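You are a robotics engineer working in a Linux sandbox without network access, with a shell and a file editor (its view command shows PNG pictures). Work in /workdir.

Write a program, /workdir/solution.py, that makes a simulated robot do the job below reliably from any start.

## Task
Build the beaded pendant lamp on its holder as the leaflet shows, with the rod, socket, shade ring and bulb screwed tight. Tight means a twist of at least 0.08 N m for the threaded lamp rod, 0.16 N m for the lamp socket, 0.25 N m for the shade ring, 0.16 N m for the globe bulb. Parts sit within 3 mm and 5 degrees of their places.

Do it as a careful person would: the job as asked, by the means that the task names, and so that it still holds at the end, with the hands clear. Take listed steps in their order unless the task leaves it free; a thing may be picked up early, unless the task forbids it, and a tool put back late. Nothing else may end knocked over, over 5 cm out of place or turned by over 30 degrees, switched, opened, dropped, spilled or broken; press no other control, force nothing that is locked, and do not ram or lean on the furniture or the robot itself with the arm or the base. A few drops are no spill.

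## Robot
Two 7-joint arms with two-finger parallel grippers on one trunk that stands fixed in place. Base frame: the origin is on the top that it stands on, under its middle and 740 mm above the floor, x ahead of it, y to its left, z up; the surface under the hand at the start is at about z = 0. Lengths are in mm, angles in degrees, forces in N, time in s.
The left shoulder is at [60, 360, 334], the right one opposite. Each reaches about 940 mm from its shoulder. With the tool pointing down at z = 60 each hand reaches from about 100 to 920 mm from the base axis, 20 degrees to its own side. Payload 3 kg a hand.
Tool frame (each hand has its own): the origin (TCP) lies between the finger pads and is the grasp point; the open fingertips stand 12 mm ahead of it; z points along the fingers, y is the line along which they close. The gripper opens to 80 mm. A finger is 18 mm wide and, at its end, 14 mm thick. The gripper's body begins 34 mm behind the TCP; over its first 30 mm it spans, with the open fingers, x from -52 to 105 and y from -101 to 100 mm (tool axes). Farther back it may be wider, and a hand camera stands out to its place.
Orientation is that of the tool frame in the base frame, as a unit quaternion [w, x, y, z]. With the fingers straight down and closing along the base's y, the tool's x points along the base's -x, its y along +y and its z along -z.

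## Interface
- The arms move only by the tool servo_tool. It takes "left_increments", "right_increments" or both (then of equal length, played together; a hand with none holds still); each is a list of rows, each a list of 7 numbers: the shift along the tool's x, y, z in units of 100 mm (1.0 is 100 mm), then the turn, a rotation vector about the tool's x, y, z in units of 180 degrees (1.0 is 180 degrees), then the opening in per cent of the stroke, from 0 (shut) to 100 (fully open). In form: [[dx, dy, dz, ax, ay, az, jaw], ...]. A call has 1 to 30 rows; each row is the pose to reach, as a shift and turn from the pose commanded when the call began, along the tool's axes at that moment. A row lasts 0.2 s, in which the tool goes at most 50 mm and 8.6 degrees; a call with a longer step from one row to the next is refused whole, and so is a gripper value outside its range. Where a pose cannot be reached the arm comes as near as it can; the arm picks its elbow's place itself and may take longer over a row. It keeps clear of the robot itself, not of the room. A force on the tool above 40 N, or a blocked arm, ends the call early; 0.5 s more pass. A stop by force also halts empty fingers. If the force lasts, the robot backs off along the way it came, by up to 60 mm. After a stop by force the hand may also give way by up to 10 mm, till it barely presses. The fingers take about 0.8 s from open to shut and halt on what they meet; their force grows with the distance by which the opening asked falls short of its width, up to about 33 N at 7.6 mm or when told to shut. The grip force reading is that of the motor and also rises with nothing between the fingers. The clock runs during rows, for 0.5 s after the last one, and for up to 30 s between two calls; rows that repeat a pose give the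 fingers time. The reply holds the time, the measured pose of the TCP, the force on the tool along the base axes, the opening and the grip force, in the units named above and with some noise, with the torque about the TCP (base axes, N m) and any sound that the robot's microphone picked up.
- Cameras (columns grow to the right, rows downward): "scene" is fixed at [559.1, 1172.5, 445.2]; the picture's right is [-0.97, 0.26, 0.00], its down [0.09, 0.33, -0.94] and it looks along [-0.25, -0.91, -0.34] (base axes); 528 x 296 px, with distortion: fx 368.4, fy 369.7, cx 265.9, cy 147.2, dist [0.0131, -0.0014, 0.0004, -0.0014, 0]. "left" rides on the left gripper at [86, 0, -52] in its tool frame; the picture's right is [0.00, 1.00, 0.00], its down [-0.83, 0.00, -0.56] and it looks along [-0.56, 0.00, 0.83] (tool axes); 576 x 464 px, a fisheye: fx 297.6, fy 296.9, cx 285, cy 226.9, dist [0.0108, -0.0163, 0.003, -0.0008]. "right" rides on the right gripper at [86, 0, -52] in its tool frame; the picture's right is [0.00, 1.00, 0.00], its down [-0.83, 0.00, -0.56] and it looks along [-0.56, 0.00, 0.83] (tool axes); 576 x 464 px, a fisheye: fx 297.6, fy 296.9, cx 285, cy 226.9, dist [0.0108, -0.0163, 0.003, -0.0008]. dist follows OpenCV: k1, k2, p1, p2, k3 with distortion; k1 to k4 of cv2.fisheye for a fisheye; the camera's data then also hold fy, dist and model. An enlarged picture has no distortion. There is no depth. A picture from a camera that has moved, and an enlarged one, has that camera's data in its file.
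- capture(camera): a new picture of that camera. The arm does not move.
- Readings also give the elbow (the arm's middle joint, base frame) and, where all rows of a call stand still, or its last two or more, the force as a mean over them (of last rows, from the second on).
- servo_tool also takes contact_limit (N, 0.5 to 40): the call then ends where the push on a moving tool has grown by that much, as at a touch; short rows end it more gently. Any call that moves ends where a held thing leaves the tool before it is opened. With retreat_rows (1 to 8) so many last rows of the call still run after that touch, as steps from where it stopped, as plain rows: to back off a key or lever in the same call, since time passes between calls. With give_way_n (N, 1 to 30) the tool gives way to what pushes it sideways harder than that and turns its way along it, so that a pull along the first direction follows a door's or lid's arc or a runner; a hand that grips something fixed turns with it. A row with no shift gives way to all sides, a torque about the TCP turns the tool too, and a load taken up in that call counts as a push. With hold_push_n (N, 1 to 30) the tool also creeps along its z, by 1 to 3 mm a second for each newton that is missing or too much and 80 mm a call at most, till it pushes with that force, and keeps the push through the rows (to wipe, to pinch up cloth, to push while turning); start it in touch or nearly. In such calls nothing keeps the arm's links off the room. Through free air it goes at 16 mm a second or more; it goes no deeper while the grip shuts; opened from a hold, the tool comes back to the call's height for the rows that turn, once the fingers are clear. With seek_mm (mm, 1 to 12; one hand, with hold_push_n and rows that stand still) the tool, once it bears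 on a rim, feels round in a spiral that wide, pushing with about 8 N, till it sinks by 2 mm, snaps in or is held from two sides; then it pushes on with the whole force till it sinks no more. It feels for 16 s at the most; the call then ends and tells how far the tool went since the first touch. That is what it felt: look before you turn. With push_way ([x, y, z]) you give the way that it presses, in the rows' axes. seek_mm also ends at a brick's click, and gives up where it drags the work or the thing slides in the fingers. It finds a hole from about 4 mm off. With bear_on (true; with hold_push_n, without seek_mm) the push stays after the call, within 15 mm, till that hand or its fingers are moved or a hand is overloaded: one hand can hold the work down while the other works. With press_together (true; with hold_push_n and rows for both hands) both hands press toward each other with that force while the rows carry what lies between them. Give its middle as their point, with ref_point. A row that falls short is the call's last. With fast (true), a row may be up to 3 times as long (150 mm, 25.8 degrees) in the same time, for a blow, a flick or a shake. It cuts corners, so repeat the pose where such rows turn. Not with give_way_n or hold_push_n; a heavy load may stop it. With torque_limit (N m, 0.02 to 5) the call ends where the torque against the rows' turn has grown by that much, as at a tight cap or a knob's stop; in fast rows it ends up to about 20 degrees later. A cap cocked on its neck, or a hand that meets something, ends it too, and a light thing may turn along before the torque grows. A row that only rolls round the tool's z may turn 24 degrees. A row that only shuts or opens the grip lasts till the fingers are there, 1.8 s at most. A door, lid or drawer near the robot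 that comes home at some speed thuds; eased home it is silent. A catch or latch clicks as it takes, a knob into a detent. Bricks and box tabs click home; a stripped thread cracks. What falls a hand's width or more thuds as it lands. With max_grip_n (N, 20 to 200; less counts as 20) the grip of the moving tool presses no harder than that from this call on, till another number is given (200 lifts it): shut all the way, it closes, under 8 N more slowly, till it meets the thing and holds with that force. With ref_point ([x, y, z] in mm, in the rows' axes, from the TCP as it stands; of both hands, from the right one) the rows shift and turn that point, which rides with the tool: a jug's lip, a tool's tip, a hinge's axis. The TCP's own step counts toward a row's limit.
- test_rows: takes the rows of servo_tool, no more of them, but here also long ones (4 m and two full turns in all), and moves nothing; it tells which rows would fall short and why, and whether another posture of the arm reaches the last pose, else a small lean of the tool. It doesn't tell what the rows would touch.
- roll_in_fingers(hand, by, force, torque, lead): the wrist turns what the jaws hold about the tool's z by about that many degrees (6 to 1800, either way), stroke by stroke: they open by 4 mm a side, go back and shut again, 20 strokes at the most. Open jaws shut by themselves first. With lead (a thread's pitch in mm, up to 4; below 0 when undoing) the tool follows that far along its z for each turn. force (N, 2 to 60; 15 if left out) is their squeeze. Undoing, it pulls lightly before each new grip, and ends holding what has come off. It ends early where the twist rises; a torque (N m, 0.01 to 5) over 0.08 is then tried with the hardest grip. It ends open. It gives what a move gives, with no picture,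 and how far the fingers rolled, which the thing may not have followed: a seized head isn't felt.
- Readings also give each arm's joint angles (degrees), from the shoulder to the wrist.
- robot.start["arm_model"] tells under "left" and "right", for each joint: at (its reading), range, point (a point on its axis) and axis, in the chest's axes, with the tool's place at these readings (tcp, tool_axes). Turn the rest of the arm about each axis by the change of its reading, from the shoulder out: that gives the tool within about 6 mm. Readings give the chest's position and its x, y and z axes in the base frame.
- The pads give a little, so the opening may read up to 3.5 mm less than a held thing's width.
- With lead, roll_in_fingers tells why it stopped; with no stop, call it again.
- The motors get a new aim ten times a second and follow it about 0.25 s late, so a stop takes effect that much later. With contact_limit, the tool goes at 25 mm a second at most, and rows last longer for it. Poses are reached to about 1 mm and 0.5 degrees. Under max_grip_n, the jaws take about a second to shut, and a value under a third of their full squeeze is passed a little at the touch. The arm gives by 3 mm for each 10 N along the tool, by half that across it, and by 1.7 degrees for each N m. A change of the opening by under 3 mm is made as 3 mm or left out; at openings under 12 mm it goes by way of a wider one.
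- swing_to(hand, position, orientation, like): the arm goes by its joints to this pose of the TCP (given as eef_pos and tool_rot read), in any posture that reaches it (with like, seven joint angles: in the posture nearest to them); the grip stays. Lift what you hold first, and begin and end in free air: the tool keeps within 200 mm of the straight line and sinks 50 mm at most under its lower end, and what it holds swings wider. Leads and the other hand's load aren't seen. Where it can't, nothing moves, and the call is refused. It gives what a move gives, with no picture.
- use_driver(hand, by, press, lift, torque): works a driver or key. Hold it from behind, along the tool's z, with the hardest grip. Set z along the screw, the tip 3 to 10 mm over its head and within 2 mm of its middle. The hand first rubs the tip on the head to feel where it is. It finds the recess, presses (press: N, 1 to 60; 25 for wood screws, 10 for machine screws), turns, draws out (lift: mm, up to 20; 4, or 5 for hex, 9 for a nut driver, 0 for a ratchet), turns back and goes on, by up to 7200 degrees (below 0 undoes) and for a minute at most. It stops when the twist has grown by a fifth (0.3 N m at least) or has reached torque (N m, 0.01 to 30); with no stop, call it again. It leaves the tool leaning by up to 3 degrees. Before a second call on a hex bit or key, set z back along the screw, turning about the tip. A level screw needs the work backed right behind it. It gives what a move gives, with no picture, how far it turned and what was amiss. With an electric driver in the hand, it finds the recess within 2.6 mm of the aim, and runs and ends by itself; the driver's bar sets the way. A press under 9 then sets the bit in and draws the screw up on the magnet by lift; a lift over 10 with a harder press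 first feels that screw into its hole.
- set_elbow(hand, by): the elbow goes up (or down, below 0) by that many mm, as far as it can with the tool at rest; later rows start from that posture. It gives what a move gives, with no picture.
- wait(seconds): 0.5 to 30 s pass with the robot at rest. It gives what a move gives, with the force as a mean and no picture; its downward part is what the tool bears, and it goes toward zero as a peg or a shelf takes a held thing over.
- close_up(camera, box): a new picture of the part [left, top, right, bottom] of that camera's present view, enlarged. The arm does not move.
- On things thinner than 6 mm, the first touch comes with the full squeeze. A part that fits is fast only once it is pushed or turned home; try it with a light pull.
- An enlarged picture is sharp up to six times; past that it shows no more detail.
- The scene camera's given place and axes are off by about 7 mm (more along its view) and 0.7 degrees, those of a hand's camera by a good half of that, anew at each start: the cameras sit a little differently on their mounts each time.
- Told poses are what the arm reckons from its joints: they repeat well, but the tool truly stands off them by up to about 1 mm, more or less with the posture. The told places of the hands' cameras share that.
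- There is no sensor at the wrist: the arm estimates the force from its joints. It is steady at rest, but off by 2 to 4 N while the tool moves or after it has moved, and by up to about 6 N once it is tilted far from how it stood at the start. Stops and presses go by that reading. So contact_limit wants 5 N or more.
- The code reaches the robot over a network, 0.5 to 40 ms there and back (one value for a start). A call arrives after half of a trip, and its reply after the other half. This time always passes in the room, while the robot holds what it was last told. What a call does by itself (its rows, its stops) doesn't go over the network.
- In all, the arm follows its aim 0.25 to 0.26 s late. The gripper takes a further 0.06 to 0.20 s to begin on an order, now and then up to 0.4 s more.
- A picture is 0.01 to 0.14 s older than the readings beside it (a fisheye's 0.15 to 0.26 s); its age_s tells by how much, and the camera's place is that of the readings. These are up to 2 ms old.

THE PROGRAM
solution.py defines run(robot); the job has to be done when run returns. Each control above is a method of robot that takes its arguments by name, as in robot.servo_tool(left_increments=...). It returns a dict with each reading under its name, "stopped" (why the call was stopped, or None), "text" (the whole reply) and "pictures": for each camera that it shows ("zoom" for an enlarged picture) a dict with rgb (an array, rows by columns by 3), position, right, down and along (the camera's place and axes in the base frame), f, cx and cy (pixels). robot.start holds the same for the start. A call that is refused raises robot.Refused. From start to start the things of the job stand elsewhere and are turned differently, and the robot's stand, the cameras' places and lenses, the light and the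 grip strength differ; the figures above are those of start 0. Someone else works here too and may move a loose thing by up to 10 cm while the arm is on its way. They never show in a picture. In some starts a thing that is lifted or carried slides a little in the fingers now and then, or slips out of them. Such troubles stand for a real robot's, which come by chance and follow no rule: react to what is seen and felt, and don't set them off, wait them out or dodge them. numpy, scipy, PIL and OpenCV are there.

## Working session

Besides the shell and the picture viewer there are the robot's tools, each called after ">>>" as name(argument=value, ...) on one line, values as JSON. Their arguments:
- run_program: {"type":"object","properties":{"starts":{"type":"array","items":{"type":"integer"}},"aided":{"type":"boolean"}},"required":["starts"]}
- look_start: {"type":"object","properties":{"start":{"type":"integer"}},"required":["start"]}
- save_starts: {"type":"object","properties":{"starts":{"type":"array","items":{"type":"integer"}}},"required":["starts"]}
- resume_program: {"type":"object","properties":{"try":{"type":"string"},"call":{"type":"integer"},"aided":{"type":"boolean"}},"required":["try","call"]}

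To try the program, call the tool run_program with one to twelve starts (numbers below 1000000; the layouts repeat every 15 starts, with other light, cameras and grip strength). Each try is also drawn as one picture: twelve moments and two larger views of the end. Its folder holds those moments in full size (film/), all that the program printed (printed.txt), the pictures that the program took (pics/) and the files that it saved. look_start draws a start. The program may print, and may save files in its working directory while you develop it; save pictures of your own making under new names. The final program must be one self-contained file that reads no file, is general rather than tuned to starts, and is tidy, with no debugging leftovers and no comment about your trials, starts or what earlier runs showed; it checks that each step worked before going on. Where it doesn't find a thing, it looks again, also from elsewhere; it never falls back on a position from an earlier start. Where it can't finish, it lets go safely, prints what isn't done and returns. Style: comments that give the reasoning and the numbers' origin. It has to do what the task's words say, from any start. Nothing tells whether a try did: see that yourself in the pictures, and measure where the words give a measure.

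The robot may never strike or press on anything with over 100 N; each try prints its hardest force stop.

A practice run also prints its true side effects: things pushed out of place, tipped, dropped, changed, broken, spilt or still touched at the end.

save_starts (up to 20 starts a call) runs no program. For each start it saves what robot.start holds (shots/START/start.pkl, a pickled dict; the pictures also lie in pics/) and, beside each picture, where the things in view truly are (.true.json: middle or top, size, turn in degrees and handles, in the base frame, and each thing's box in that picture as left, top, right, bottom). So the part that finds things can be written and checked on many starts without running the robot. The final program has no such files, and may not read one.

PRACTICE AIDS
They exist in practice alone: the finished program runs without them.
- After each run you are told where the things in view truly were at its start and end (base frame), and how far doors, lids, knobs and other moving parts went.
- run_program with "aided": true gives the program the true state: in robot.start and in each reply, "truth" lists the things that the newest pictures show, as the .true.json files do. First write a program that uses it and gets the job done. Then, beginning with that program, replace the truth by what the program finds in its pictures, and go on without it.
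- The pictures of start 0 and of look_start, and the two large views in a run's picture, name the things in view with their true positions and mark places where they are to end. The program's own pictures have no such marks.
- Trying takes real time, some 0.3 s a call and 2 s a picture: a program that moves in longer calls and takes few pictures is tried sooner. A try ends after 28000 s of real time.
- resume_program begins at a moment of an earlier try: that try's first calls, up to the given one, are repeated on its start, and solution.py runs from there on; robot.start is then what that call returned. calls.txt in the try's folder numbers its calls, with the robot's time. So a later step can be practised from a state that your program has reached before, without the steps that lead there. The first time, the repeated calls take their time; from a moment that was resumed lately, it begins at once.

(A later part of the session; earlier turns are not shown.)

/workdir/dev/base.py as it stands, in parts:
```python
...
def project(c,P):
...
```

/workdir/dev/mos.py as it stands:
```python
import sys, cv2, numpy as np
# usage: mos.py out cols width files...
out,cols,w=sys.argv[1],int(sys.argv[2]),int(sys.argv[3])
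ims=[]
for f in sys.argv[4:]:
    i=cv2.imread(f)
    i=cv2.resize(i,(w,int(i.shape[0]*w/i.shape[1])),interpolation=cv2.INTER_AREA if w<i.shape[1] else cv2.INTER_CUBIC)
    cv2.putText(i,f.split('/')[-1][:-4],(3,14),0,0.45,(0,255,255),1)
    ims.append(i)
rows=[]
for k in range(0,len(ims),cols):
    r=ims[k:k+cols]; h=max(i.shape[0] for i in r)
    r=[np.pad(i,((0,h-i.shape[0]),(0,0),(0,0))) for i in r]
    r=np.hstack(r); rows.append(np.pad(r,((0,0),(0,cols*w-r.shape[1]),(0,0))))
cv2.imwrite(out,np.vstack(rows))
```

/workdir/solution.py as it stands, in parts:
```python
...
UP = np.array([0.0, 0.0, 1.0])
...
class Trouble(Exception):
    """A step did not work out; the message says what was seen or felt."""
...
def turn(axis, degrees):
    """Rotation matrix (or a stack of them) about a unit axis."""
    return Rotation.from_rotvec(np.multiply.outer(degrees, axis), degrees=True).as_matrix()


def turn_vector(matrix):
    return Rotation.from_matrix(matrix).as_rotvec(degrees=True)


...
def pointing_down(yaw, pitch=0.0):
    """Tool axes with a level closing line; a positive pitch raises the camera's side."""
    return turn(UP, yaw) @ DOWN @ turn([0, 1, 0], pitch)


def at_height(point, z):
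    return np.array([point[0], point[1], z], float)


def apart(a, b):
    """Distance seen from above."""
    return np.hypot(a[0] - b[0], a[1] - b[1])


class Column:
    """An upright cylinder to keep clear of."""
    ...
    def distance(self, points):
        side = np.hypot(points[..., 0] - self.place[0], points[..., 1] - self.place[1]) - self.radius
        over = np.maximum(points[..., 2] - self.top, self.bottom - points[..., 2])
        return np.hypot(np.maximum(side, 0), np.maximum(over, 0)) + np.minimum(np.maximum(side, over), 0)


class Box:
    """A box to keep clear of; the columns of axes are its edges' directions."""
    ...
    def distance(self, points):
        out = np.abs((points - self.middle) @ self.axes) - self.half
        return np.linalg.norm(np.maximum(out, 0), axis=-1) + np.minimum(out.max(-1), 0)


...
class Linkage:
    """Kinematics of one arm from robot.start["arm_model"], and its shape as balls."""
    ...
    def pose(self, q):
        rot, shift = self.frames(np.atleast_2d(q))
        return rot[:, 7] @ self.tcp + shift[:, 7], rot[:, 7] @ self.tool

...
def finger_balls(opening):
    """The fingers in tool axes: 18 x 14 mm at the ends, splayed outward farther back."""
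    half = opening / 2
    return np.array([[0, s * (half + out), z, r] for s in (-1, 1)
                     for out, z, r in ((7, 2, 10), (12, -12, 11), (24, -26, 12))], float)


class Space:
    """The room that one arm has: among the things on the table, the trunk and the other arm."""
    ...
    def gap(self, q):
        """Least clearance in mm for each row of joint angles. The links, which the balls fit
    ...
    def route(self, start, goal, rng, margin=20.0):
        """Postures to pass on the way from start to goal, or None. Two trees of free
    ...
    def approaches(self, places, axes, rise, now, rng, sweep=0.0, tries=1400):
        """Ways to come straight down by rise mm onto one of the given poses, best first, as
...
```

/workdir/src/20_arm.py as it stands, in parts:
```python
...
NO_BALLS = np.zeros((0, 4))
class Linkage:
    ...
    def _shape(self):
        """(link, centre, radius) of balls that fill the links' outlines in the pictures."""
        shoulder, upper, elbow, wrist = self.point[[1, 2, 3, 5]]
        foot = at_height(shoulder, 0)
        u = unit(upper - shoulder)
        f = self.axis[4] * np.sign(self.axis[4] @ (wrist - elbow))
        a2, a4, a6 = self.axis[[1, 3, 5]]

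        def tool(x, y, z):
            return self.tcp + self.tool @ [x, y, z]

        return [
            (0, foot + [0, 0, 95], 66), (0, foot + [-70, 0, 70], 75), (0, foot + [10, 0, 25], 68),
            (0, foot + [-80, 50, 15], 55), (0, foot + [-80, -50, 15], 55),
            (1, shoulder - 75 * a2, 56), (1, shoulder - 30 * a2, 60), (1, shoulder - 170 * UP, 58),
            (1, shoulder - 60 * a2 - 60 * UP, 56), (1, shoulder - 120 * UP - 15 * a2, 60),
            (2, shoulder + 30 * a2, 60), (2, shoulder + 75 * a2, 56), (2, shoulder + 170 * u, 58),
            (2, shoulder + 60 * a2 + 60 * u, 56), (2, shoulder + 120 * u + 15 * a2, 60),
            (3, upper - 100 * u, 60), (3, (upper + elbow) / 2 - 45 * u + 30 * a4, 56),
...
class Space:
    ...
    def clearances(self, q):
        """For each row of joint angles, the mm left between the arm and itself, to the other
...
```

```bash
cd /workdir && cat > src/30_hand.py <<'EOF'


# ---------------------------------------------------------------- moving one arm

class Hand:
    """One arm with its gripper. The readings are shared and always the newest."""

    def __init__(self, robot, readings, side, rng):
        self.robot, self.readings, self.side, self.rng = robot, readings, side, rng
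        self.linkage = Linkage(robot.start, side)
        self.base = at_height(self.linkage.point[1], 0)
        self.other = None           # the other hand
        self.load = NO_BALLS        # what it carries, as balls in tool axes
        self.opening = self.width
        self.take_stock()

    def read(self, name):
        return np.array(self.readings[f"{self.side}_{name}"], float)

    @property
    def place(self):
        return self.read("eef_pos")

    @property
    def axes(self):
        return Rotation.from_quat(np.roll(self.read("tool_rot"), -1)).as_matrix()

    @property
    def joints(self):
        return self.read("joint angles")

    @property
    def width(self):
        return float(self.read("gripper_width"))

    def take_stock(self):
        """Rows count from the commanded pose; where that is unknown, the measured one stands in."""
        self.aim, self.aim_axes = self.place, self.axes

    def order(self, control, **arguments):
        """Use a control; gives the reason why it stopped early, or an empty text."""
        reply = getattr(self.robot, control)(**arguments)
        self.readings.update(reply)
        stopped = reply["stopped"] or ""
        if "left the tool" in stopped:
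            self.take_stock()
            raise Trouble("it slipped out of the fingers")
        return stopped

    def rows(self, place, axes, step, twist):
        shift = self.aim_axes.T @ (place - self.aim)
        roll = turn_vector(self.aim_axes.T @ axes)
        count = int(np.ceil(max(1, np.linalg.norm(shift) / step, np.linalg.norm(roll) / twist)))
        return [[*(shift * share / 100).tolist(), *(roll * share / 180).tolist(), min(self.opening / 0.8, 100.0)]
                for share in np.arange(1, count + 1) / count]

    def move(self, place=None, axes=None, opening=None, step=20.0, twist=8.0, dwell=0, **options):
        """Straight to a pose, in rows of so many mm and degrees; gives why it stopped early."""
        place = self.aim if place is None else np.array(place, float)
        axes = self.aim_axes if axes is None else axes
        if opening is not None:
            self.opening = float(min(opening, 80))
        rows = self.rows(place, axes, max(step, np.linalg.norm(place - self.aim) / 24), twist)
        stopped = self.order("servo_tool", **{f"{self.side}_increments": rows + rows[-1:] * dwell}, **options)
        if stopped or "hold_push_n" in options or np.linalg.norm(self.place - place) > 5:
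            self.take_stock()
        else:
            self.aim, self.aim_axes = place, axes
        return stopped

    def settle(self, place, axes):
        """Go to a pose in free air and take out what the arm lags behind its aim."""
        for _ in range(3):
            self.move(place, axes)
            if np.linalg.norm(self.place - place) < 0.6 and np.abs(turn_vector(self.axes.T @ axes)).max() < 0.4:
                return
            self.take_stock()
        if np.linalg.norm(self.place - place) > 2:
            raise Trouble("the arm falls short of its place")

    def reaches(self, place, axes=None):
        """Whether the controller would let the tool go straight to that pose."""
        rows = self.rows(place, self.aim_axes if axes is None else axes, 10, 8)
        return "every row is in reach" in self.robot.test_rows(**{f"{self.side}_increments": rows})["text"]

    def swing(self, posture):
        """To a nearby posture by the joints; whether the controller took it."""
        place, axes = (value[0] for value in self.linkage.pose(posture))
        try:
            stopped = self.order("swing_to", hand=self.side, position=place.tolist(), like=posture.tolist(),
                                 orientation=np.roll(Rotation.from_matrix(axes).as_quat(), 1).tolist())
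        except self.robot.Refused:
            return False
        self.aim, self.aim_axes = place, axes
        if stopped:
            self.take_stock()
            raise Trouble(f"the {self.side} arm was stopped on its way ({stopped})")
        return True

    def balls(self):
        centres, radius = self.linkage.balls(self.joints, np.r_[finger_balls(self.opening), self.load])
        return np.c_[centres[0], radius]

    def stem(self):
        """The part of the arm that cannot make way for the other one."""
        foot = self.linkage.link == 0
        return np.r_[np.c_[self.linkage.centre[foot], self.linkage.radius[foot]],
                     [[*at_height(self.base, z), 62] for z in range(170, 360, 40)]]

    def space(self, solids, other=None):
        return Space(self.linkage, solids, self.other.balls() if other is None else other, self.opening, self.load)

    def travel(self, posture, solids):
        """Round the solids to a posture, in legs short enough that swing_to keeps to the plan."""
        space = self.space(solids)
        for leg in (60, 30, 30, 15):
            way = space.route(self.joints, posture, self.rng)
            if way and all(self._follow(corner, leg) for corner in way):
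                return
        raise Trouble(f"the {self.side} arm finds no way")

    def _follow(self, corner, leg):
        start = self.joints
        count = int((np.abs(corner - start) * [1, 1, 1, 1, 1, 1, 0.5]).max() / leg) + 1
        for posture in np.linspace(start, corner, count + 1)[1:]:
            if not (self.swing(posture) or self.swing((self.joints + posture) / 2) and self.swing(posture)):
                return False
        return True

    def make_room(self, postures, solids):
        """Rest where the other arm, in and between those postures, has the most room."""
        centres, radius = self.other.linkage.balls(
            np.concatenate([np.linspace(a, b, 5) for a, b in zip(postures, postures[1:])]))
        moving = self.other.linkage.link > 1
        busy = np.c_[centres[:, moving].reshape(-1, 3), np.tile(radius[moving], len(centres))]
        # Rest postures: the upper arm near upright and the hand folded in or raised.
        rests = np.array([self.joints] + [[heading, lean, 0, elbow, 0, wrist, -45]
                                          for heading in range(-150, 151, 15)
                                          for lean, elbow, wrist in ((-25, 130, 75), (-10, 75, 90), (15, 70, 90))])
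        room = np.minimum(self.space([], busy).clearances(rests)[:, 1], 70)
        score = room - np.abs(rests - self.joints)[:, :4].sum(1) / 25
        score[1:] -= np.where(self.space(solids).gap(rests[1:]) > 25, 4, np.inf)
        if score.argmax() > 0:
            self.travel(rests[score.argmax()], solids)
EOF
cat > dev/e10.py <<'EOF'

np.set_printoptions(precision=1, suppress=True, linewidth=200)
rng=np.random.default_rng(0)
def show(h,tag):
    st=h.readings
    extra=[l for l in st['text'].split('\n') if not l.startswith(('left','right','chest','clock','stop'))]
    print(tag,st['clock'],h.place,'F',h.read('wrist_force'),'Tz',h.read('torque')[2],'w',h.width,h.read('finger_force'),'q7',h.joints[6],(st['stopped'] or '')[:80],extra or '')
def setup(robot):
    st=dict(robot.start); L,R=Hand(robot,st,'left',rng),Hand(robot,st,'right',rng); L.other,R.other=R,L
    return L,R
YAWS=np.arange(-180,180,10.)
def over(h,P,rise,solids,pitch=0,off=np.zeros(3),sweep=0,travel=[]):
    Rs=pointing_down(YAWS,pitch); Ps=np.array(P,float)-Rs@off
    A=h.space(solids,h.other.stem()).approaches(Ps,Rs,rise,h.joints,rng,sweep)
    h.other.make_room([h.joints,A[0].above,A[0].there],solids+travel)
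    for a in A[:40:4]:
        try: h.travel(a.above,solids+travel); h.settle(a.place+rise*UP,a.axes)
        except Trouble as e: print(e,a.above,h.joints); continue
        if h.reaches(a.place): return a
        print('no reach',a.there,h.joints)
def near(h,name,P):
    c=h.robot.capture(camera=h.side)['truth']+h.robot.capture(camera='scene')['truth']; return min([t for t in c if t['name']==name],key=lambda t:apart(t['centre'],P))
def tell(h,name,P): t=near(h,name,P); print('   true',t['centre'],t['foot_top_z'],'tilt',t['tilt'],'yaw',t['yaw'])
B=np.array([270.,14.3,0])
LEAF=Box([564,159,133],turn(UP,-3),[193,420,265]); BOARD=Box([270,14,0],np.eye(3),[160,160,40])
EOF
cat > dev/e11.py <<'EOF'
def run(robot):
    L,R=setup(robot)
    LAMP=Column(B,8,216); BULB=Column((400,-372),26,82); SHADE=Column((485,-155),70,40)
    def pick(h,name,P,zg,w,extra,off=np.zeros(3),pitch=0,rise=60,**kw):
        h.load=NO_BALLS; h.move(opening=w+16)
        for k in range(4):
            a=over(h,[P[0],P[1],zg],rise,[LEAF,LAMP,BOARD]+extra,pitch,off); G=a.place
            t=near(h,name,P)
            if apart(t['centre'],P)>1.5: print('MOVED',t); P=t['centre']; continue
            h.move(G+[0,0,10]); h.move(G,step=5,contact_limit=8); h.move(opening=0,dwell=2,**kw); show(h,'grip '+name); 
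            try: h.move(G+[0,0,rise],step=15); tell(h,name,P); robot.close_up(camera=h.side,box=[185,260,385,460]); return
            except Trouble: h.move(opening=w+16); t=near(h,name,P); print('LOST',t); P=t['centre']
    def thread(h,name,P,zg,w,hgt,low,load=NO_BALLS,extra=[],rise=60,pitch=0):
        pick(h,name,P,zg,w,extra,rise=rise,pitch=pitch)
        h.load=np.array([[0,0,zg-hgt/2,max(w,hgt)/2]]) if not len(load) else load
        over(h,B+[0,0,216+zg],25,[LEAF,BOARD],pitch,travel=[LAMP])
        h.move(B+[0,0,216+zg+3]); h.move(B+[0,0,low],step=4,contact_limit=8); show(h,'down')
        h.move(opening=w+14,dwell=3); tell(h,name,B); h.load=NO_BALLS
        h.move(B+[0,0,260])
    R.move(opening=30); L.travel(np.array([-30,-25,0,130,0,75,-30.]),[LEAF])
    LAMP=Column((400,-314),8,208)
    a=over(R,[400,-314,195],60,[LEAF,BULB],travel=[LAMP]); R.move(a.place,contact_limit=8); R.move(opening=0,dwell=2); R.move([400,-314,250],step=10)
    R.load=np.array([[0,0,z,9.] for z in range(20,180,20)])
    over(R,B+[0,0,195-14+35+8],25,[LEAF,BULB],sweep=80,travel=[BOARD])
    R.move(B+[0,0,195-14+35+4]); R.move(B+[0,0,195-14+35-8],step=2,contact_limit=6); show(R,'touch'); R.load=NO_BALLS
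    for by in (60,60,120,200,1800,1800,1800):
        st=R.order('roll_in_fingers',hand='right',by=by,force=20,torque=0.14,lead=1.0); show(R,f'roll {by}'); tell(R,'threaded lamp rod',B)
        if 'twist' in st: break
    R.take_stock(); R.opening=R.width; R.move(R.place+60*UP)
    LAMP=Column(B,8,216)
    thread(L,'pendant canopy',(461,463),41.5,27,40,190,np.array([[35*np.cos(a),35*np.sin(a),27,27] for a in np.arange(0,6.2,.78)]))
    ex=[Column(B,62,40),Column(B,27,200)]
    thread(L,'brass collar',(280,111),15.5,24,12,190,extra=ex,pitch=-15)
    thread(L,'large ribbed bead',(317,320),21,51,42,190,extra=ex,pitch=40)
    thread(L,'brass collar',(365,99),16.5,24,12,190,extra=ex+[Column((369,45),12,12)],pitch=40)
    thread(L,'medium ribbed bead',(179,451),17.5,42,35,190,extra=ex,rise=45,pitch=-10)
    thread(L,'brass collar',(369,45),13.5,24,12,190,extra=ex)
    thread(L,'small ribbed bead',(400,319),14,34,28,188,extra=ex)
    thread(R,'socket cup',(168,-124),15.5,47,14,215,extra=ex,pitch=-15)
    robot.capture(camera='right')
EOF
cat src/[123]*.py dev/e10.py dev/e11.py > solution.py
```

```text
(no output)
```

>>> run_program(starts=[13], aided=true)

```text
start 13: the program crashed; ended at 268 s after 112 calls; force stops 0; side effects: none; picture: runs/014_start13/film.png
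truly, at the start (base frame, mm): pendant canopy middle [461.0, 463.0, 20.0], turned -77.0 degrees; brass collar middle [369.0, 45.0, 6.0], turned -95.0 degrees; large ribbed bead middle [317.0, 320.0, 21.0], turned -80.0 degrees; brass collar middle [280.0, 111.0, 6.0], turned -58.0 degrees; medium ribbed bead middle [179.0, 451.0, 18.0], turned -86.0 degrees; brass collar middle [365.0, 99.0, 6.0], turned -90.0 degrees; small ribbed bead middle [400.0, 319.0, 14.0], turned -92.0 degrees; socket cup middle [168.0, -124.0, 7.0], turned -85.0 degrees; drum shade middle [485.0, -155.0, 20.0], turned -79.0 degrees; threaded lamp rod middle [400.0, -314.0, 111.0], turned -90.0 degrees; lamp socket middle [347.0, -213.0, 24.0], turned -62.0 degrees; shade ring middle [230.0, -287.0, 7.0], turned -78.0 degrees; globe bulb middle [400.0, -372.0, 44.0], turned -90.0 degrees; leaflet middle [564.0, 159.0, 133.0], turned -93.0 degrees
truly, at the end (base frame, mm): pendant canopy middle [270.0, 16.0, 38.0], turned -149.0 degrees; brass collar middle [369.0, 45.0, 6.0], turned -95.0 degrees; large ribbed bead middle [270.0, 15.0, 79.0], turned -104.0 degrees; brass collar middle [283.0, 109.0, 6.0], turned -61.0 degrees; medium ribbed bead middle [179.0, 451.0, 18.0], turned -86.0 degrees; brass collar middle [365.0, 99.0, 6.0], turned -90.0 degrees; small ribbed bead middle [400.0, 319.0, 14.0], turned -92.0 degrees; socket cup middle [168.0, -124.0, 7.0], turned -85.0 degrees; drum shade middle [485.0, -155.0, 20.0], turned -79.0 degrees; threaded lamp rod middle [270.0, 15.0, 119.0], turned -28.0 degrees; lamp socket middle [347.0, -213.0, 24.0], turned -62.0 degrees; shade ring middle [230.0, -287.0, 7.0], turned -78.0 degrees; globe bulb middle [400.0, -372.0, 44.0],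 turned -90.0 degrees; leaflet middle [564.0, 159.0, 133.0], turned -93.0 degrees
7.4 0.1 q7 95.4  ['fingers rolled: 1090.0', 'strokes: 7']
   true [270.0, 15.0, 121.0] [24.0, 217.0] tilt 0 yaw -116.0
roll 1800 191.9 [270.   15.2 199. ] F [-0.1 -1.5  1.5] Tz 0.03 w 17.4 0.1 q7 -51.4 the twist at the wrist rose to the torque asked for ['fingers rolled: 609.0', 'strokes: 6']
   true [270.0, 15.0, 119.0] [22.0, 216.0] tilt 0 yaw -28.0
grip pendant canopy 201.4 [461.5 463.4  41.2] F [ 0.5 -0.2  0.9] Tz 0.02 w 27.3 43.6 q7 -53.4  
   true [460.0, 463.0, 80.0] [60.0, 100.0] tilt 0 yaw -77.0
down 215.6 [270.2  14.3 189.9] F [ 1.   1.2 -0.6] Tz 0.0 w 27.0 43.9 q7 -52.0  
   true [270.0, 16.0, 38.0] [18.0, 58.0] tilt 0 yaw -149.0
grip brass collar 228.5 [279.4 108.9  26.1] F [-1.2 -0.7  9.4] Tz -0.02 w 0.0 25.2 q7 -137.7  ['the left forearm leant on something, up to 6 N', 'hardest press of base, trunk or arm so far: 39 N']
   true [283.0, 109.0, 6.0] [0.0, 12.0] tilt 0 yaw -61.0
down 238.0 [270.5  14.  229.3] F [1.1 0.7 2.7] Tz -0.01 w 0.0 24.6 q7 -170.0 stopped in row 3 (left hand): the force on the tool changed by as much as was as ['hardest press of base, trunk or arm so far: 39 N']
   true [283.0, 109.0, 6.0] [0.0, 12.0] tilt 0 yaw -61.0
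grip large ribbed bead 251.4 [317.  320.   20.9] F [2.2 1.4 0.9] Tz 0.28 w 49.8 44.1 q7 -18.9  ['hardest press of base, trunk or arm so far: 39 N']
   true [316.0, 320.0, 81.0] [60.0, 103.0] tilt 0 yaw -80.0
down 264.2 [269.9  13.6 190.2] F [1.5 0.8 0.7] Tz 0.17 w 48.9 41.3 q7 -15.8  ['hardest press of base, trunk or arm so far: 39 N']
   true [270.0, 15.0, 79.0] [58.0, 100.0] tilt 0 yaw -104.0
Traceback (most recent call last):
  File "solution.py", line 533, in run
    thread(L,'brass collar',(365,99),16.5,24,12,190,extra=ex+[Column((369,45),12,12)],pitch=40)
    ~~~~~~^^^^^^^^^^^^^^^^^^^^^^^^^^^^^^^^^^^^^^^^^^^^^^^^^^^^^^^^^^^^^^^^^^^^^^^^^^^^^^^^^^^^^
  File "solution.py", line 512, in thread
    pick(h,name,P,zg,w,extra,rise=rise,pitch=pitch)
    ~~~~^^^^^^^^^^^^^^^^^^^^^^^^^^^^^^^^^^^^^^^^^^^
  File "solution.py", line 505, in pick
    a=over(h,[P[0],P[1],zg],rise,[LEAF,LAMP,BOARD]+extra,pitch,off); G=a.place
  File "solution.py", line 488, in over
    h.other.make_room([h.joints,A[0].above,A[0].there],solids+travel)
                                ~^^^
IndexError: list index out of range
```

```bash
cd /workdir && cut -c1-250 runs/014_start13/printed.txt | head -16; cat runs/014_start13/calls.txt | awk '{print $1,$2,$4}' | sed -n 50,112p | tr '\n' ';'; ls runs/014_start13/pics | grep png | tr '\n' ' '
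```

```text
touch 19.0 [269.7  14.9 208.5] F [-1.5 -1.1 -0.8] Tz 0.01 w 9.6 44.0 q7 10.3 stopped in row 6 (right hand): the force on the tool changed by as much as was a 
roll 60 25.0 [269.6  15.2 208.4] F [ 0.8  0.  -0.6] Tz -0.05 w 17.7 0.0 q7 67.9  ['fingers rolled: 60.0', 'strokes: 1']
   true [270.0, 15.0, 124.0] [28.0, 221.0] tilt 0 yaw -88.0
roll 60 37.6 [269.3  15.  207.9] F [-1.1 -0.4 -1.3] Tz -0.04 w 17.7 0.1 q7 66.5  ['fingers rolled: 60.0', 'strokes: 2']
   true [270.0, 15.0, 124.0] [27.0, 221.0] tilt 0 yaw -147.0
roll 120 52.2 [270.2  15.  206.9] F [0.3 0.5 0. ] Tz -0.07 w 17.4 0.0 q7 66.7  ['fingers rolled: 120.0', 'strokes: 2']
   true [270.0, 15.0, 124.0] [27.0, 221.0] tilt 0 yaw 93.0
roll 200 68.3 [270.2  15.  206.1] F [-0.5 -1.  -0.9] Tz -0.04 w 17.4 0.0 q7 85.6  ['fingers rolled: 200.0', 'strokes: 2']
   true [270.0, 15.0, 123.0] [27.0, 220.0] tilt 0 yaw -105.0
roll 1800 137.6 [270.   14.7 201.5] F [-2.5 -0.9 -1. ] Tz -0.01 w 17.4 0.1 q7 95.4  ['fingers rolled: 1090.0', 'strokes: 7']
   true [270.0, 15.0, 121.0] [24.0, 217.0] tilt 0 yaw -116.0
roll 1800 191.9 [270.   15.2 199. ] F [-0.1 -1.5  1.5] Tz 0.03 w 17.4 0.1 q7 -51.4 the twist at the wrist rose to the torque asked for ['fingers rolled: 609.0', 'strokes: 6']
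   true [270.0, 15.0, 119.0] [22.0, 216.0] tilt 0 yaw -28.0
grip pendant canopy 201.4 [461.5 463.4  41.2] F [ 0.5 -0.2  0.9] Tz 0.02 w 27.3 43.6 q7 -53.4  
   true [460.0, 463.0, 80.0] [60.0, 100.0] tilt 0 yaw -77.0
down 215.6 [270.2  14.3 189.9] F [ 1.   1.2 -0.6] Tz 0.0 w 27.0 43.9 q7 -52.0  
50 210.6 servo_tool;51 210.6 test_rows;52 211.5 servo_tool;53 215.6 servo_tool;54 217.2 servo_tool;55 217.2 capture;56 217.2 capture;57 218.5 servo_tool;58 219.2 servo_tool;59 221.1 swing_to;60 222.6 swing_to;61 224.0 swing_to;62 224.7 servo_tool;63 224.8 test_rows;64 224.8 capture;65 224.8 capture;66 225.9 servo_tool;67 226.8 servo_tool;68 228.5 servo_tool;69 229.8 servo_tool;70 229.8 capture;71 229.9 capture;72 229.9 close_up;73 232.3 swing_to;74 233.6 swing_to;75 235.2 swing_to;76 235.9 servo_tool;77 235.9 test_rows;78 236.9 servo_tool;79 238.0 servo_tool;80 239.8 servo_tool;81 239.8 capture;82 239.8 capture;83 240.7 servo_tool;84 241.8 servo_tool;85 245.3 swing_to;86 247.1 swing_to;87 247.8 servo_tool;88 247.8 test_rows;89 247.8 capture;90 247.9 capture;91 249.0 servo_tool;92 249.9 servo_tool;93 251.4 servo_tool;94 252.7 servo_tool;95 252.7 capture;96 252.8 capture;97 252.8 close_up;98 254.1 swing_to;99 255.5 swing_to;100 256.7 swing_to;101 258.1 swing_to;102 258.8 servo_tool;103 259.5 servo_tool;104 260.2 servo_tool;105 260.2 test_rows;106 261.1 servo_tool;107 264.2 servo_tool;108 265.9 servo_tool;109 265.9 capture;110 266.0 capture;111 267.3 servo_tool;112 268.2 servo_tool;000_left.png 000_right.png 000_scene.png 019_right.png 020_scene.png 023_right.png 024_scene.png 027_right.png 028_scene.png 031_right.png 032_scene.png 035_right.png 036_scene.png 039_right.png 040_scene.png 046_left.png 047_scene.png 052_left.png 053_scene.png 054_zoom.png 065_left.png 066_scene.png 074_left.png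 075_scene.png 080_left.png 081_scene.png 082_zoom.png 091_left.png 092_scene.png 099_left.png 100_scene.png 105_left.png 106_scene.png 107_zoom.png 119_left.png 120_scene.png 
```

View /workdir/runs/014_start13/film.png

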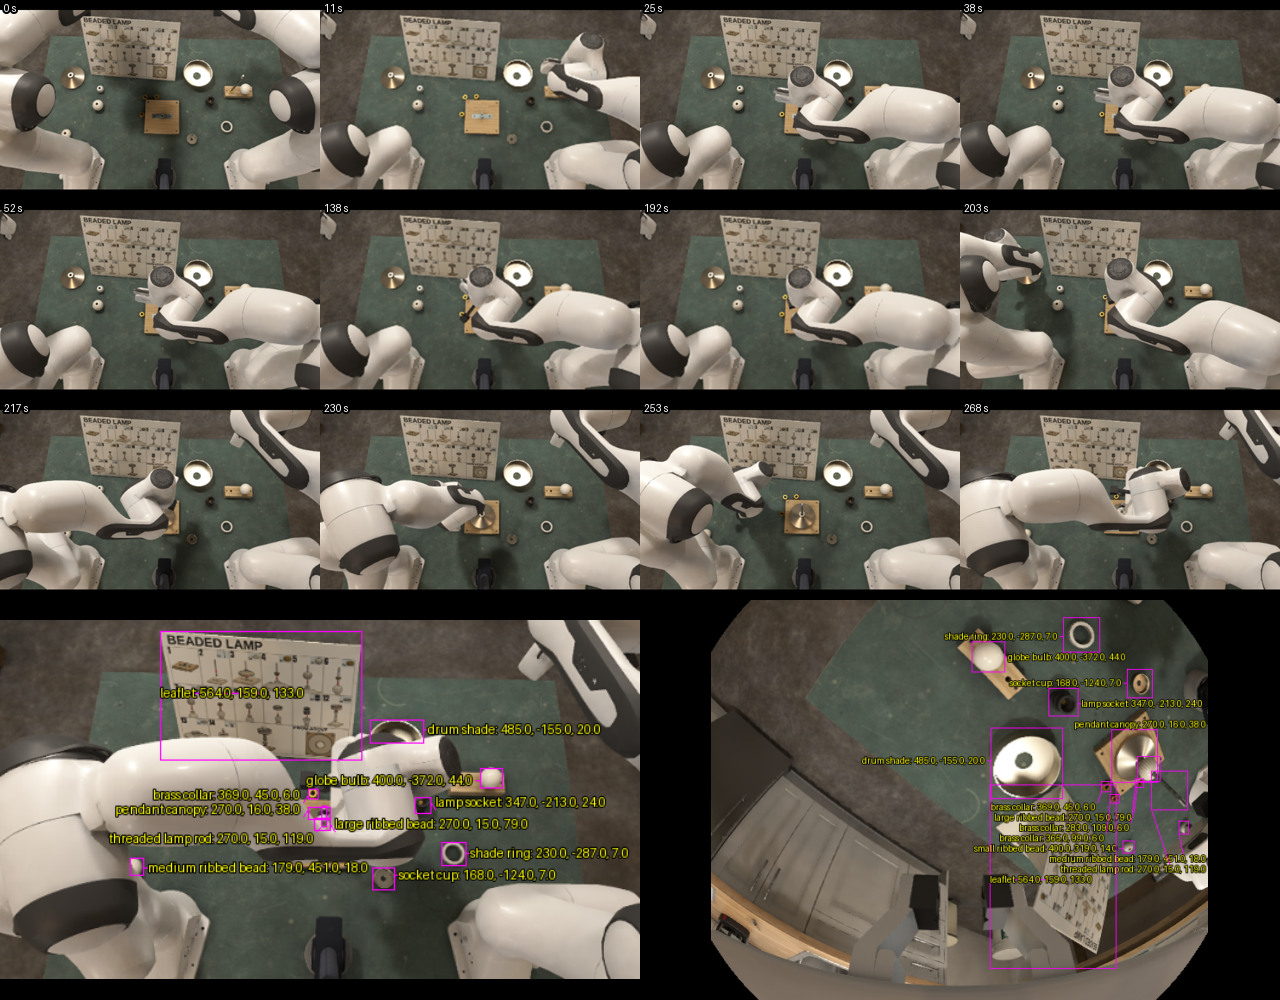

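```bash
cd /workdir && cat > dev/e12.py <<'EOF'
def run(robot):
    L,R=setup(robot); show(L,'x'); print(L.joints,turn_vector(L.axes),L.axes[:,0])
    for nm,s in (('leaf',LEAF),('board',BOARD),('lamp',Column(B,8,216))):
        c,r=L.linkage.balls(L.joints); d=s.distance(c[0])-r; print(nm,d.argmin(),L.linkage.link[d.argmin()],d.min(),c[0,d.argmin()])
    print(L.space([]).clearances(L.joints[None]))
    robot.close_up(camera='scene',box=[170,100,330,220]); robot.capture(camera='left'); robot.capture(camera='right')
EOF
cat src/[123]*.py dev/e10.py dev/e12.py > solution.py
```

```text
(no output)
```

>>> resume_program(try="014_start13", call=67, aided=true)

```text
start 13: the program ran to its end; ended at 227 s after 3 calls; force stops 0; side effects: pd rod is still touched; picture: runs/015_start13/film.png
truly, at the start (base frame, mm): pendant canopy middle [461.0, 463.0, 20.0], turned -77.0 degrees; brass collar middle [369.0, 45.0, 6.0], turned -95.0 degrees; large ribbed bead middle [317.0, 320.0, 21.0], turned -80.0 degrees; brass collar middle [280.0, 111.0, 6.0], turned -58.0 degrees; medium ribbed bead middle [179.0, 451.0, 18.0], turned -86.0 degrees; brass collar middle [365.0, 99.0, 6.0], turned -90.0 degrees; small ribbed bead middle [400.0, 319.0, 14.0], turned -92.0 degrees; socket cup middle [168.0, -124.0, 7.0], turned -85.0 degrees; drum shade middle [485.0, -155.0, 20.0], turned -79.0 degrees; threaded lamp rod middle [400.0, -314.0, 111.0], turned -90.0 degrees; lamp socket middle [347.0, -213.0, 24.0], turned -62.0 degrees; shade ring middle [230.0, -287.0, 7.0], turned -78.0 degrees; globe bulb middle [400.0, -372.0, 44.0], turned -90.0 degrees; leaflet middle [564.0, 159.0, 133.0], turned -93.0 degrees
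truly, at the end (base frame, mm): pendant canopy middle [270.0, 16.0, 38.0], turned -149.0 degrees; brass collar middle [369.0, 45.0, 6.0], turned -95.0 degrees; brass collar middle [280.0, 111.0, 6.0], turned -58.0 degrees; brass collar middle [365.0, 99.0, 6.0], turned -90.0 degrees; small ribbed bead middle [400.0, 319.0, 14.0], turned -92.0 degrees; socket cup middle [168.0, -124.0, 7.0], turned -85.0 degrees; drum shade middle [485.0, -155.0, 20.0], turned -79.0 degrees; threaded lamp rod middle [270.0, 15.0, 119.0], turned -28.0 degrees; lamp socket middle [347.0, -213.0, 24.0], turned -62.0 degrees; shade ring middle [230.0, -287.0, 7.0], turned -78.0 degrees; globe bulb middle [400.0, -372.0, 44.0], turned -90.0 degrees; leaflet middle [564.0, 159.0, 133.0], turned -93.0 degrees
x 226.8 [279.8 108.9  23.8] F [-0.3  0.9 -1.1] Tz -0.09 w 41.1 0.0 q7 -138.4 stopped in row 2 (left hand): the arm was blocked (forearm on something outside) ['the left forearm leant on something, up to 40 N', 'hardest press of base, trunk or arm so far: 39 N']
[  89.3   20.2  -29.5  155.   111.9   18.  -138.4] [119. 119. -16.] [ 0.   1.  -0.3]
leaf 50 7 81.02985060649772 [359.3 123.6  80.1]
board 45 7 41.49207707096352 [199.3 123.7  79.5]
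lamp 30 6 42.240300422267325 [220.4  99.9 240.7]
[[ 44.9 234.9  32.1 196.1]]
```

```bash
cd /workdir && python dev/mos.py tmp/a.png 3 640 $(ls runs/015_start13/pics/*.png | tail -3) && ls runs/015_start13/pics runs/015_start13/film
```

```text
runs/015_start13/film:
00_0s.png
01_6s.png
02_11s.png
03_17s.png
04_25s.png
05_38s.png
06_68s.png
07_138s.png
08_192s.png
09_203s.png
10_216s.png
11_227s.png

runs/015_start13/pics:
080_zoom.json
080_zoom.png
081_left.json
081_left.png
082_right.json
082_right.png
```

View /workdir/tmp/a.png

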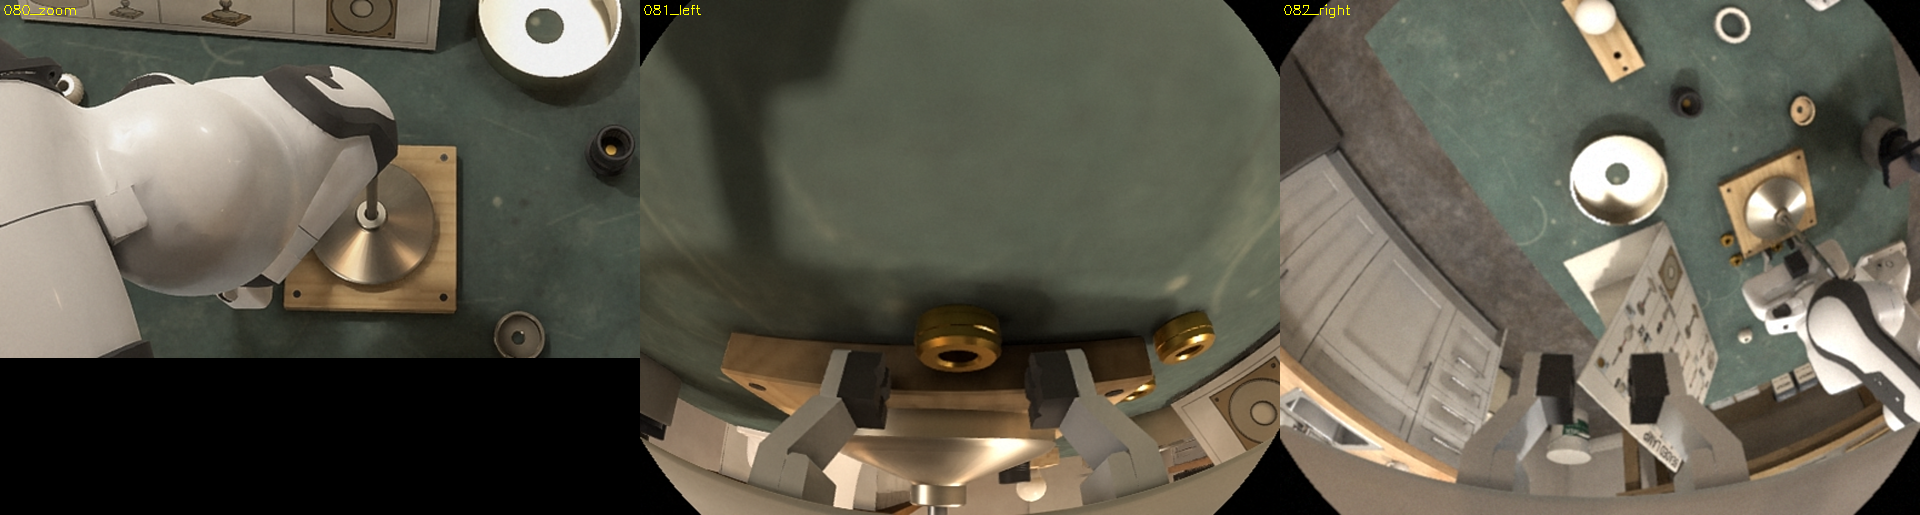

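```bash
cd /workdir && cat dev/m6.py | head -20; cat > dev/m8.py <<'EOF'
import pickle,glob,sys
exec(''.join(open(f).read() for f in sorted(glob.glob('src/[12]*.py'))))
sys.path.insert(0,'dev'); from base import project
out=[]
for k in (13,6,12,3,9,7):
    S=pickle.load(open(f'shots/{k}/start.pkl','rb')); c=S['pictures']['scene']; im=cv2.resize(c['rgb'][...,::-1],None,fx=1.8,fy=1.8,interpolation=cv2.INTER_CUBIC)
    for h in ('left','right'):
        a=Linkage(S,h); C,r=a.balls(np.array(S[h+'_joint angles']))
        if k==13: print(h,a.axis.round(2).tolist(),a.low,a.high)
        for p,rr,l in zip(C[0],r,a.link):
            d=(p-c['position'])@c['along']
            if d>100 and l>=3: cv2.circle(im,tuple((project(c,p)[0]*1.8).astype(int).tolist()),int(1.8*c['f']*rr/d),[(0,0,255),(255,0,0),(0,255,0),(0,255,255),(255,0,255)][l-3],1)
    out.append(cv2.resize(im,(950,533)))
cv2.imwrite('tmp/a.png',np.vstack([np.hstack(out[i:i+2]) for i in (0,2,4)]))
EOF
python dev/m8.py
```

```text
import pickle,json,time,glob
exec(''.join(open(f).read() for f in sorted(glob.glob('src/[12]*.py'))))
np.set_printoptions(precision=0,suppress=True,linewidth=200)
S=pickle.load(open('shots/13/start.pkl','rb'))
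L={h:Linkage(S,h) for h in('left','right')}
park={'left':np.array([-50,-25,0,130,0,75,-40.]),'right':np.array([-50,-25,0,130,0,75,-40.])}
for h in L: print(h,L[h].pose(park[h])[0])
rng=np.random.default_rng(0)
yaws=np.arange(-180,180,10.)
for P,w,rise,sw in (((144,473,18),56,100,0),((195,322,21),66,100,0),((176,255,13),38,100,0),((196,-372,13),66,100,0),((138,-246,40),52,100,0),((20,-122,58),62,100,0),((61,-81,195),30,70,0),((200,243,200),30,70,0),((200,243,215),50,70,50),((200,243,300),60,70,50),((270,14,205),30,70,50),((77,116,13),62,100,0),((128,122,13),40,100,0)):
  for h in L:
    o='left' if h=='right' else 'right'
    pk=park[o].copy()
    c,r=L[o].balls(pk); sp=Space(L[h],[],np.c_[c[0],r],w)
    out=[]
    for pitch in (0,20,-20):
        t=time.time()
        A=sp.approaches(np.array(P,float),pointing_down(yaws,pitch),rise,np.array(S[h+'_joint angles']),rng,sw)
        out.append(f'{len(A):3d} '+(f'c{A[0][0]:.0f} g{sp.gap(A[0][3])[0]:.0f} {A[0][3]}' if A else ''))
    print(P,h,' | '.join(out),round(time.time()-t,1))
left [[0.0, 0.0, -1.0], [0.08, 1.0, 0.0], [-0.05, 0.0, -1.0], [0.14, 0.99, -0.0], [-0.9, 0.13, 0.42], [0.14, 0.99, 0.0], [-0.0, 0.0, 1.0]] [-164.  -99. -164.    6. -164.  -33. -209.] [164.  99. 164. 174. 164. 179. 119.]
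right [[0.0, 0.0, 1.0], [-0.24, 0.97, 0.0], [0.12, 0.03, 0.99], [-0.33, 0.94, 0.01], [0.87, 0.31, -0.38], [-0.33, 0.94, 0.0], [0.0, 0.0, -1.0]] [-164.  -99. -164.    6. -164.  -33. -209.] [164.  99. 164. 174. 164. 179. 119.]
```

View /workdir/tmp/a.png

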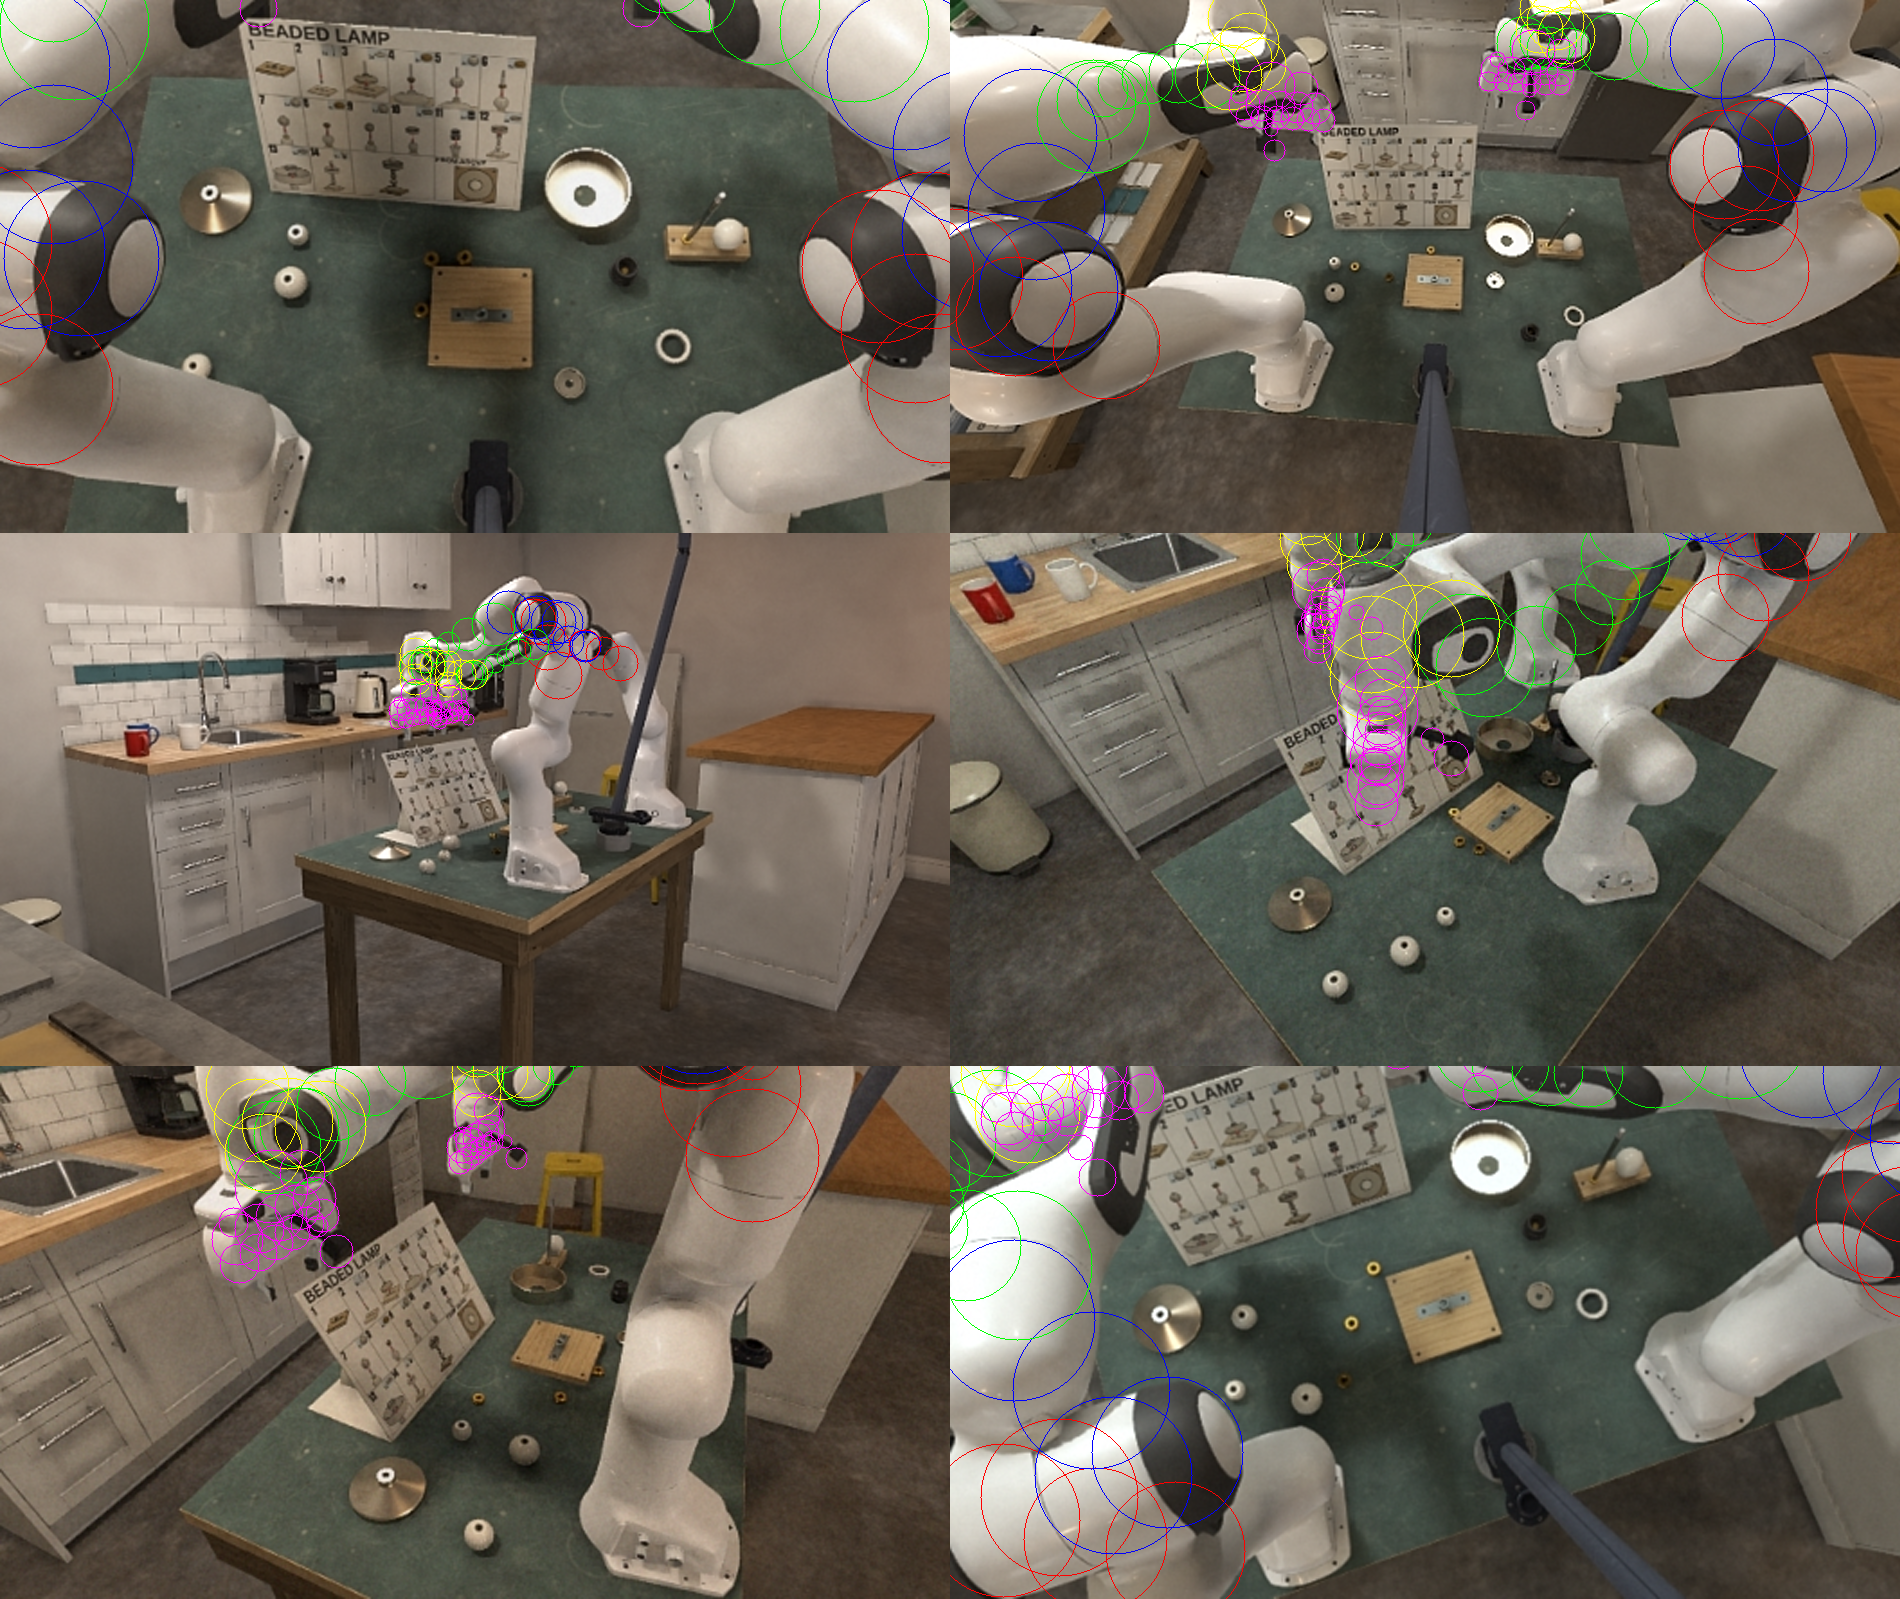

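```bash
cd /workdir && python - <<'EOF'
s=open('src/20_arm.py').read()
s=s.replace("""        a2, a4, a6 = self.axis[[1, 3, 5]]

        def tool(x, y, z):
            return self.tcp + self.tool @ [x, y, z]
""","""        mirror = np.sign(self.axis[0, 2])       # the left arm is the right one's mirror image
        a2, a4, a6 = mirror * self.axis[[1, 3, 5]]

        def tool(x, y, z):
            return self.tcp + self.tool @ [x, mirror * y, z]
""")
open('src/20_arm.py','w').write(s)
s=open('dev/m8.py').read()
s=s.replace("l>=3:","1:").replace("[(0,0,255),(255,0,0),(0,255,0),(0,255,255),(255,0,255)][l-3]","[(0,0,255),(255,0,0),(0,255,0),(0,255,255),(255,0,255)][l%5]").replace("(13,6,12,3,9,7)","(1,6,0,3,4,7)")
open('dev/m8.py','w').write(s)
EOF
python dev/m8.py
```

```text
(no output)
```

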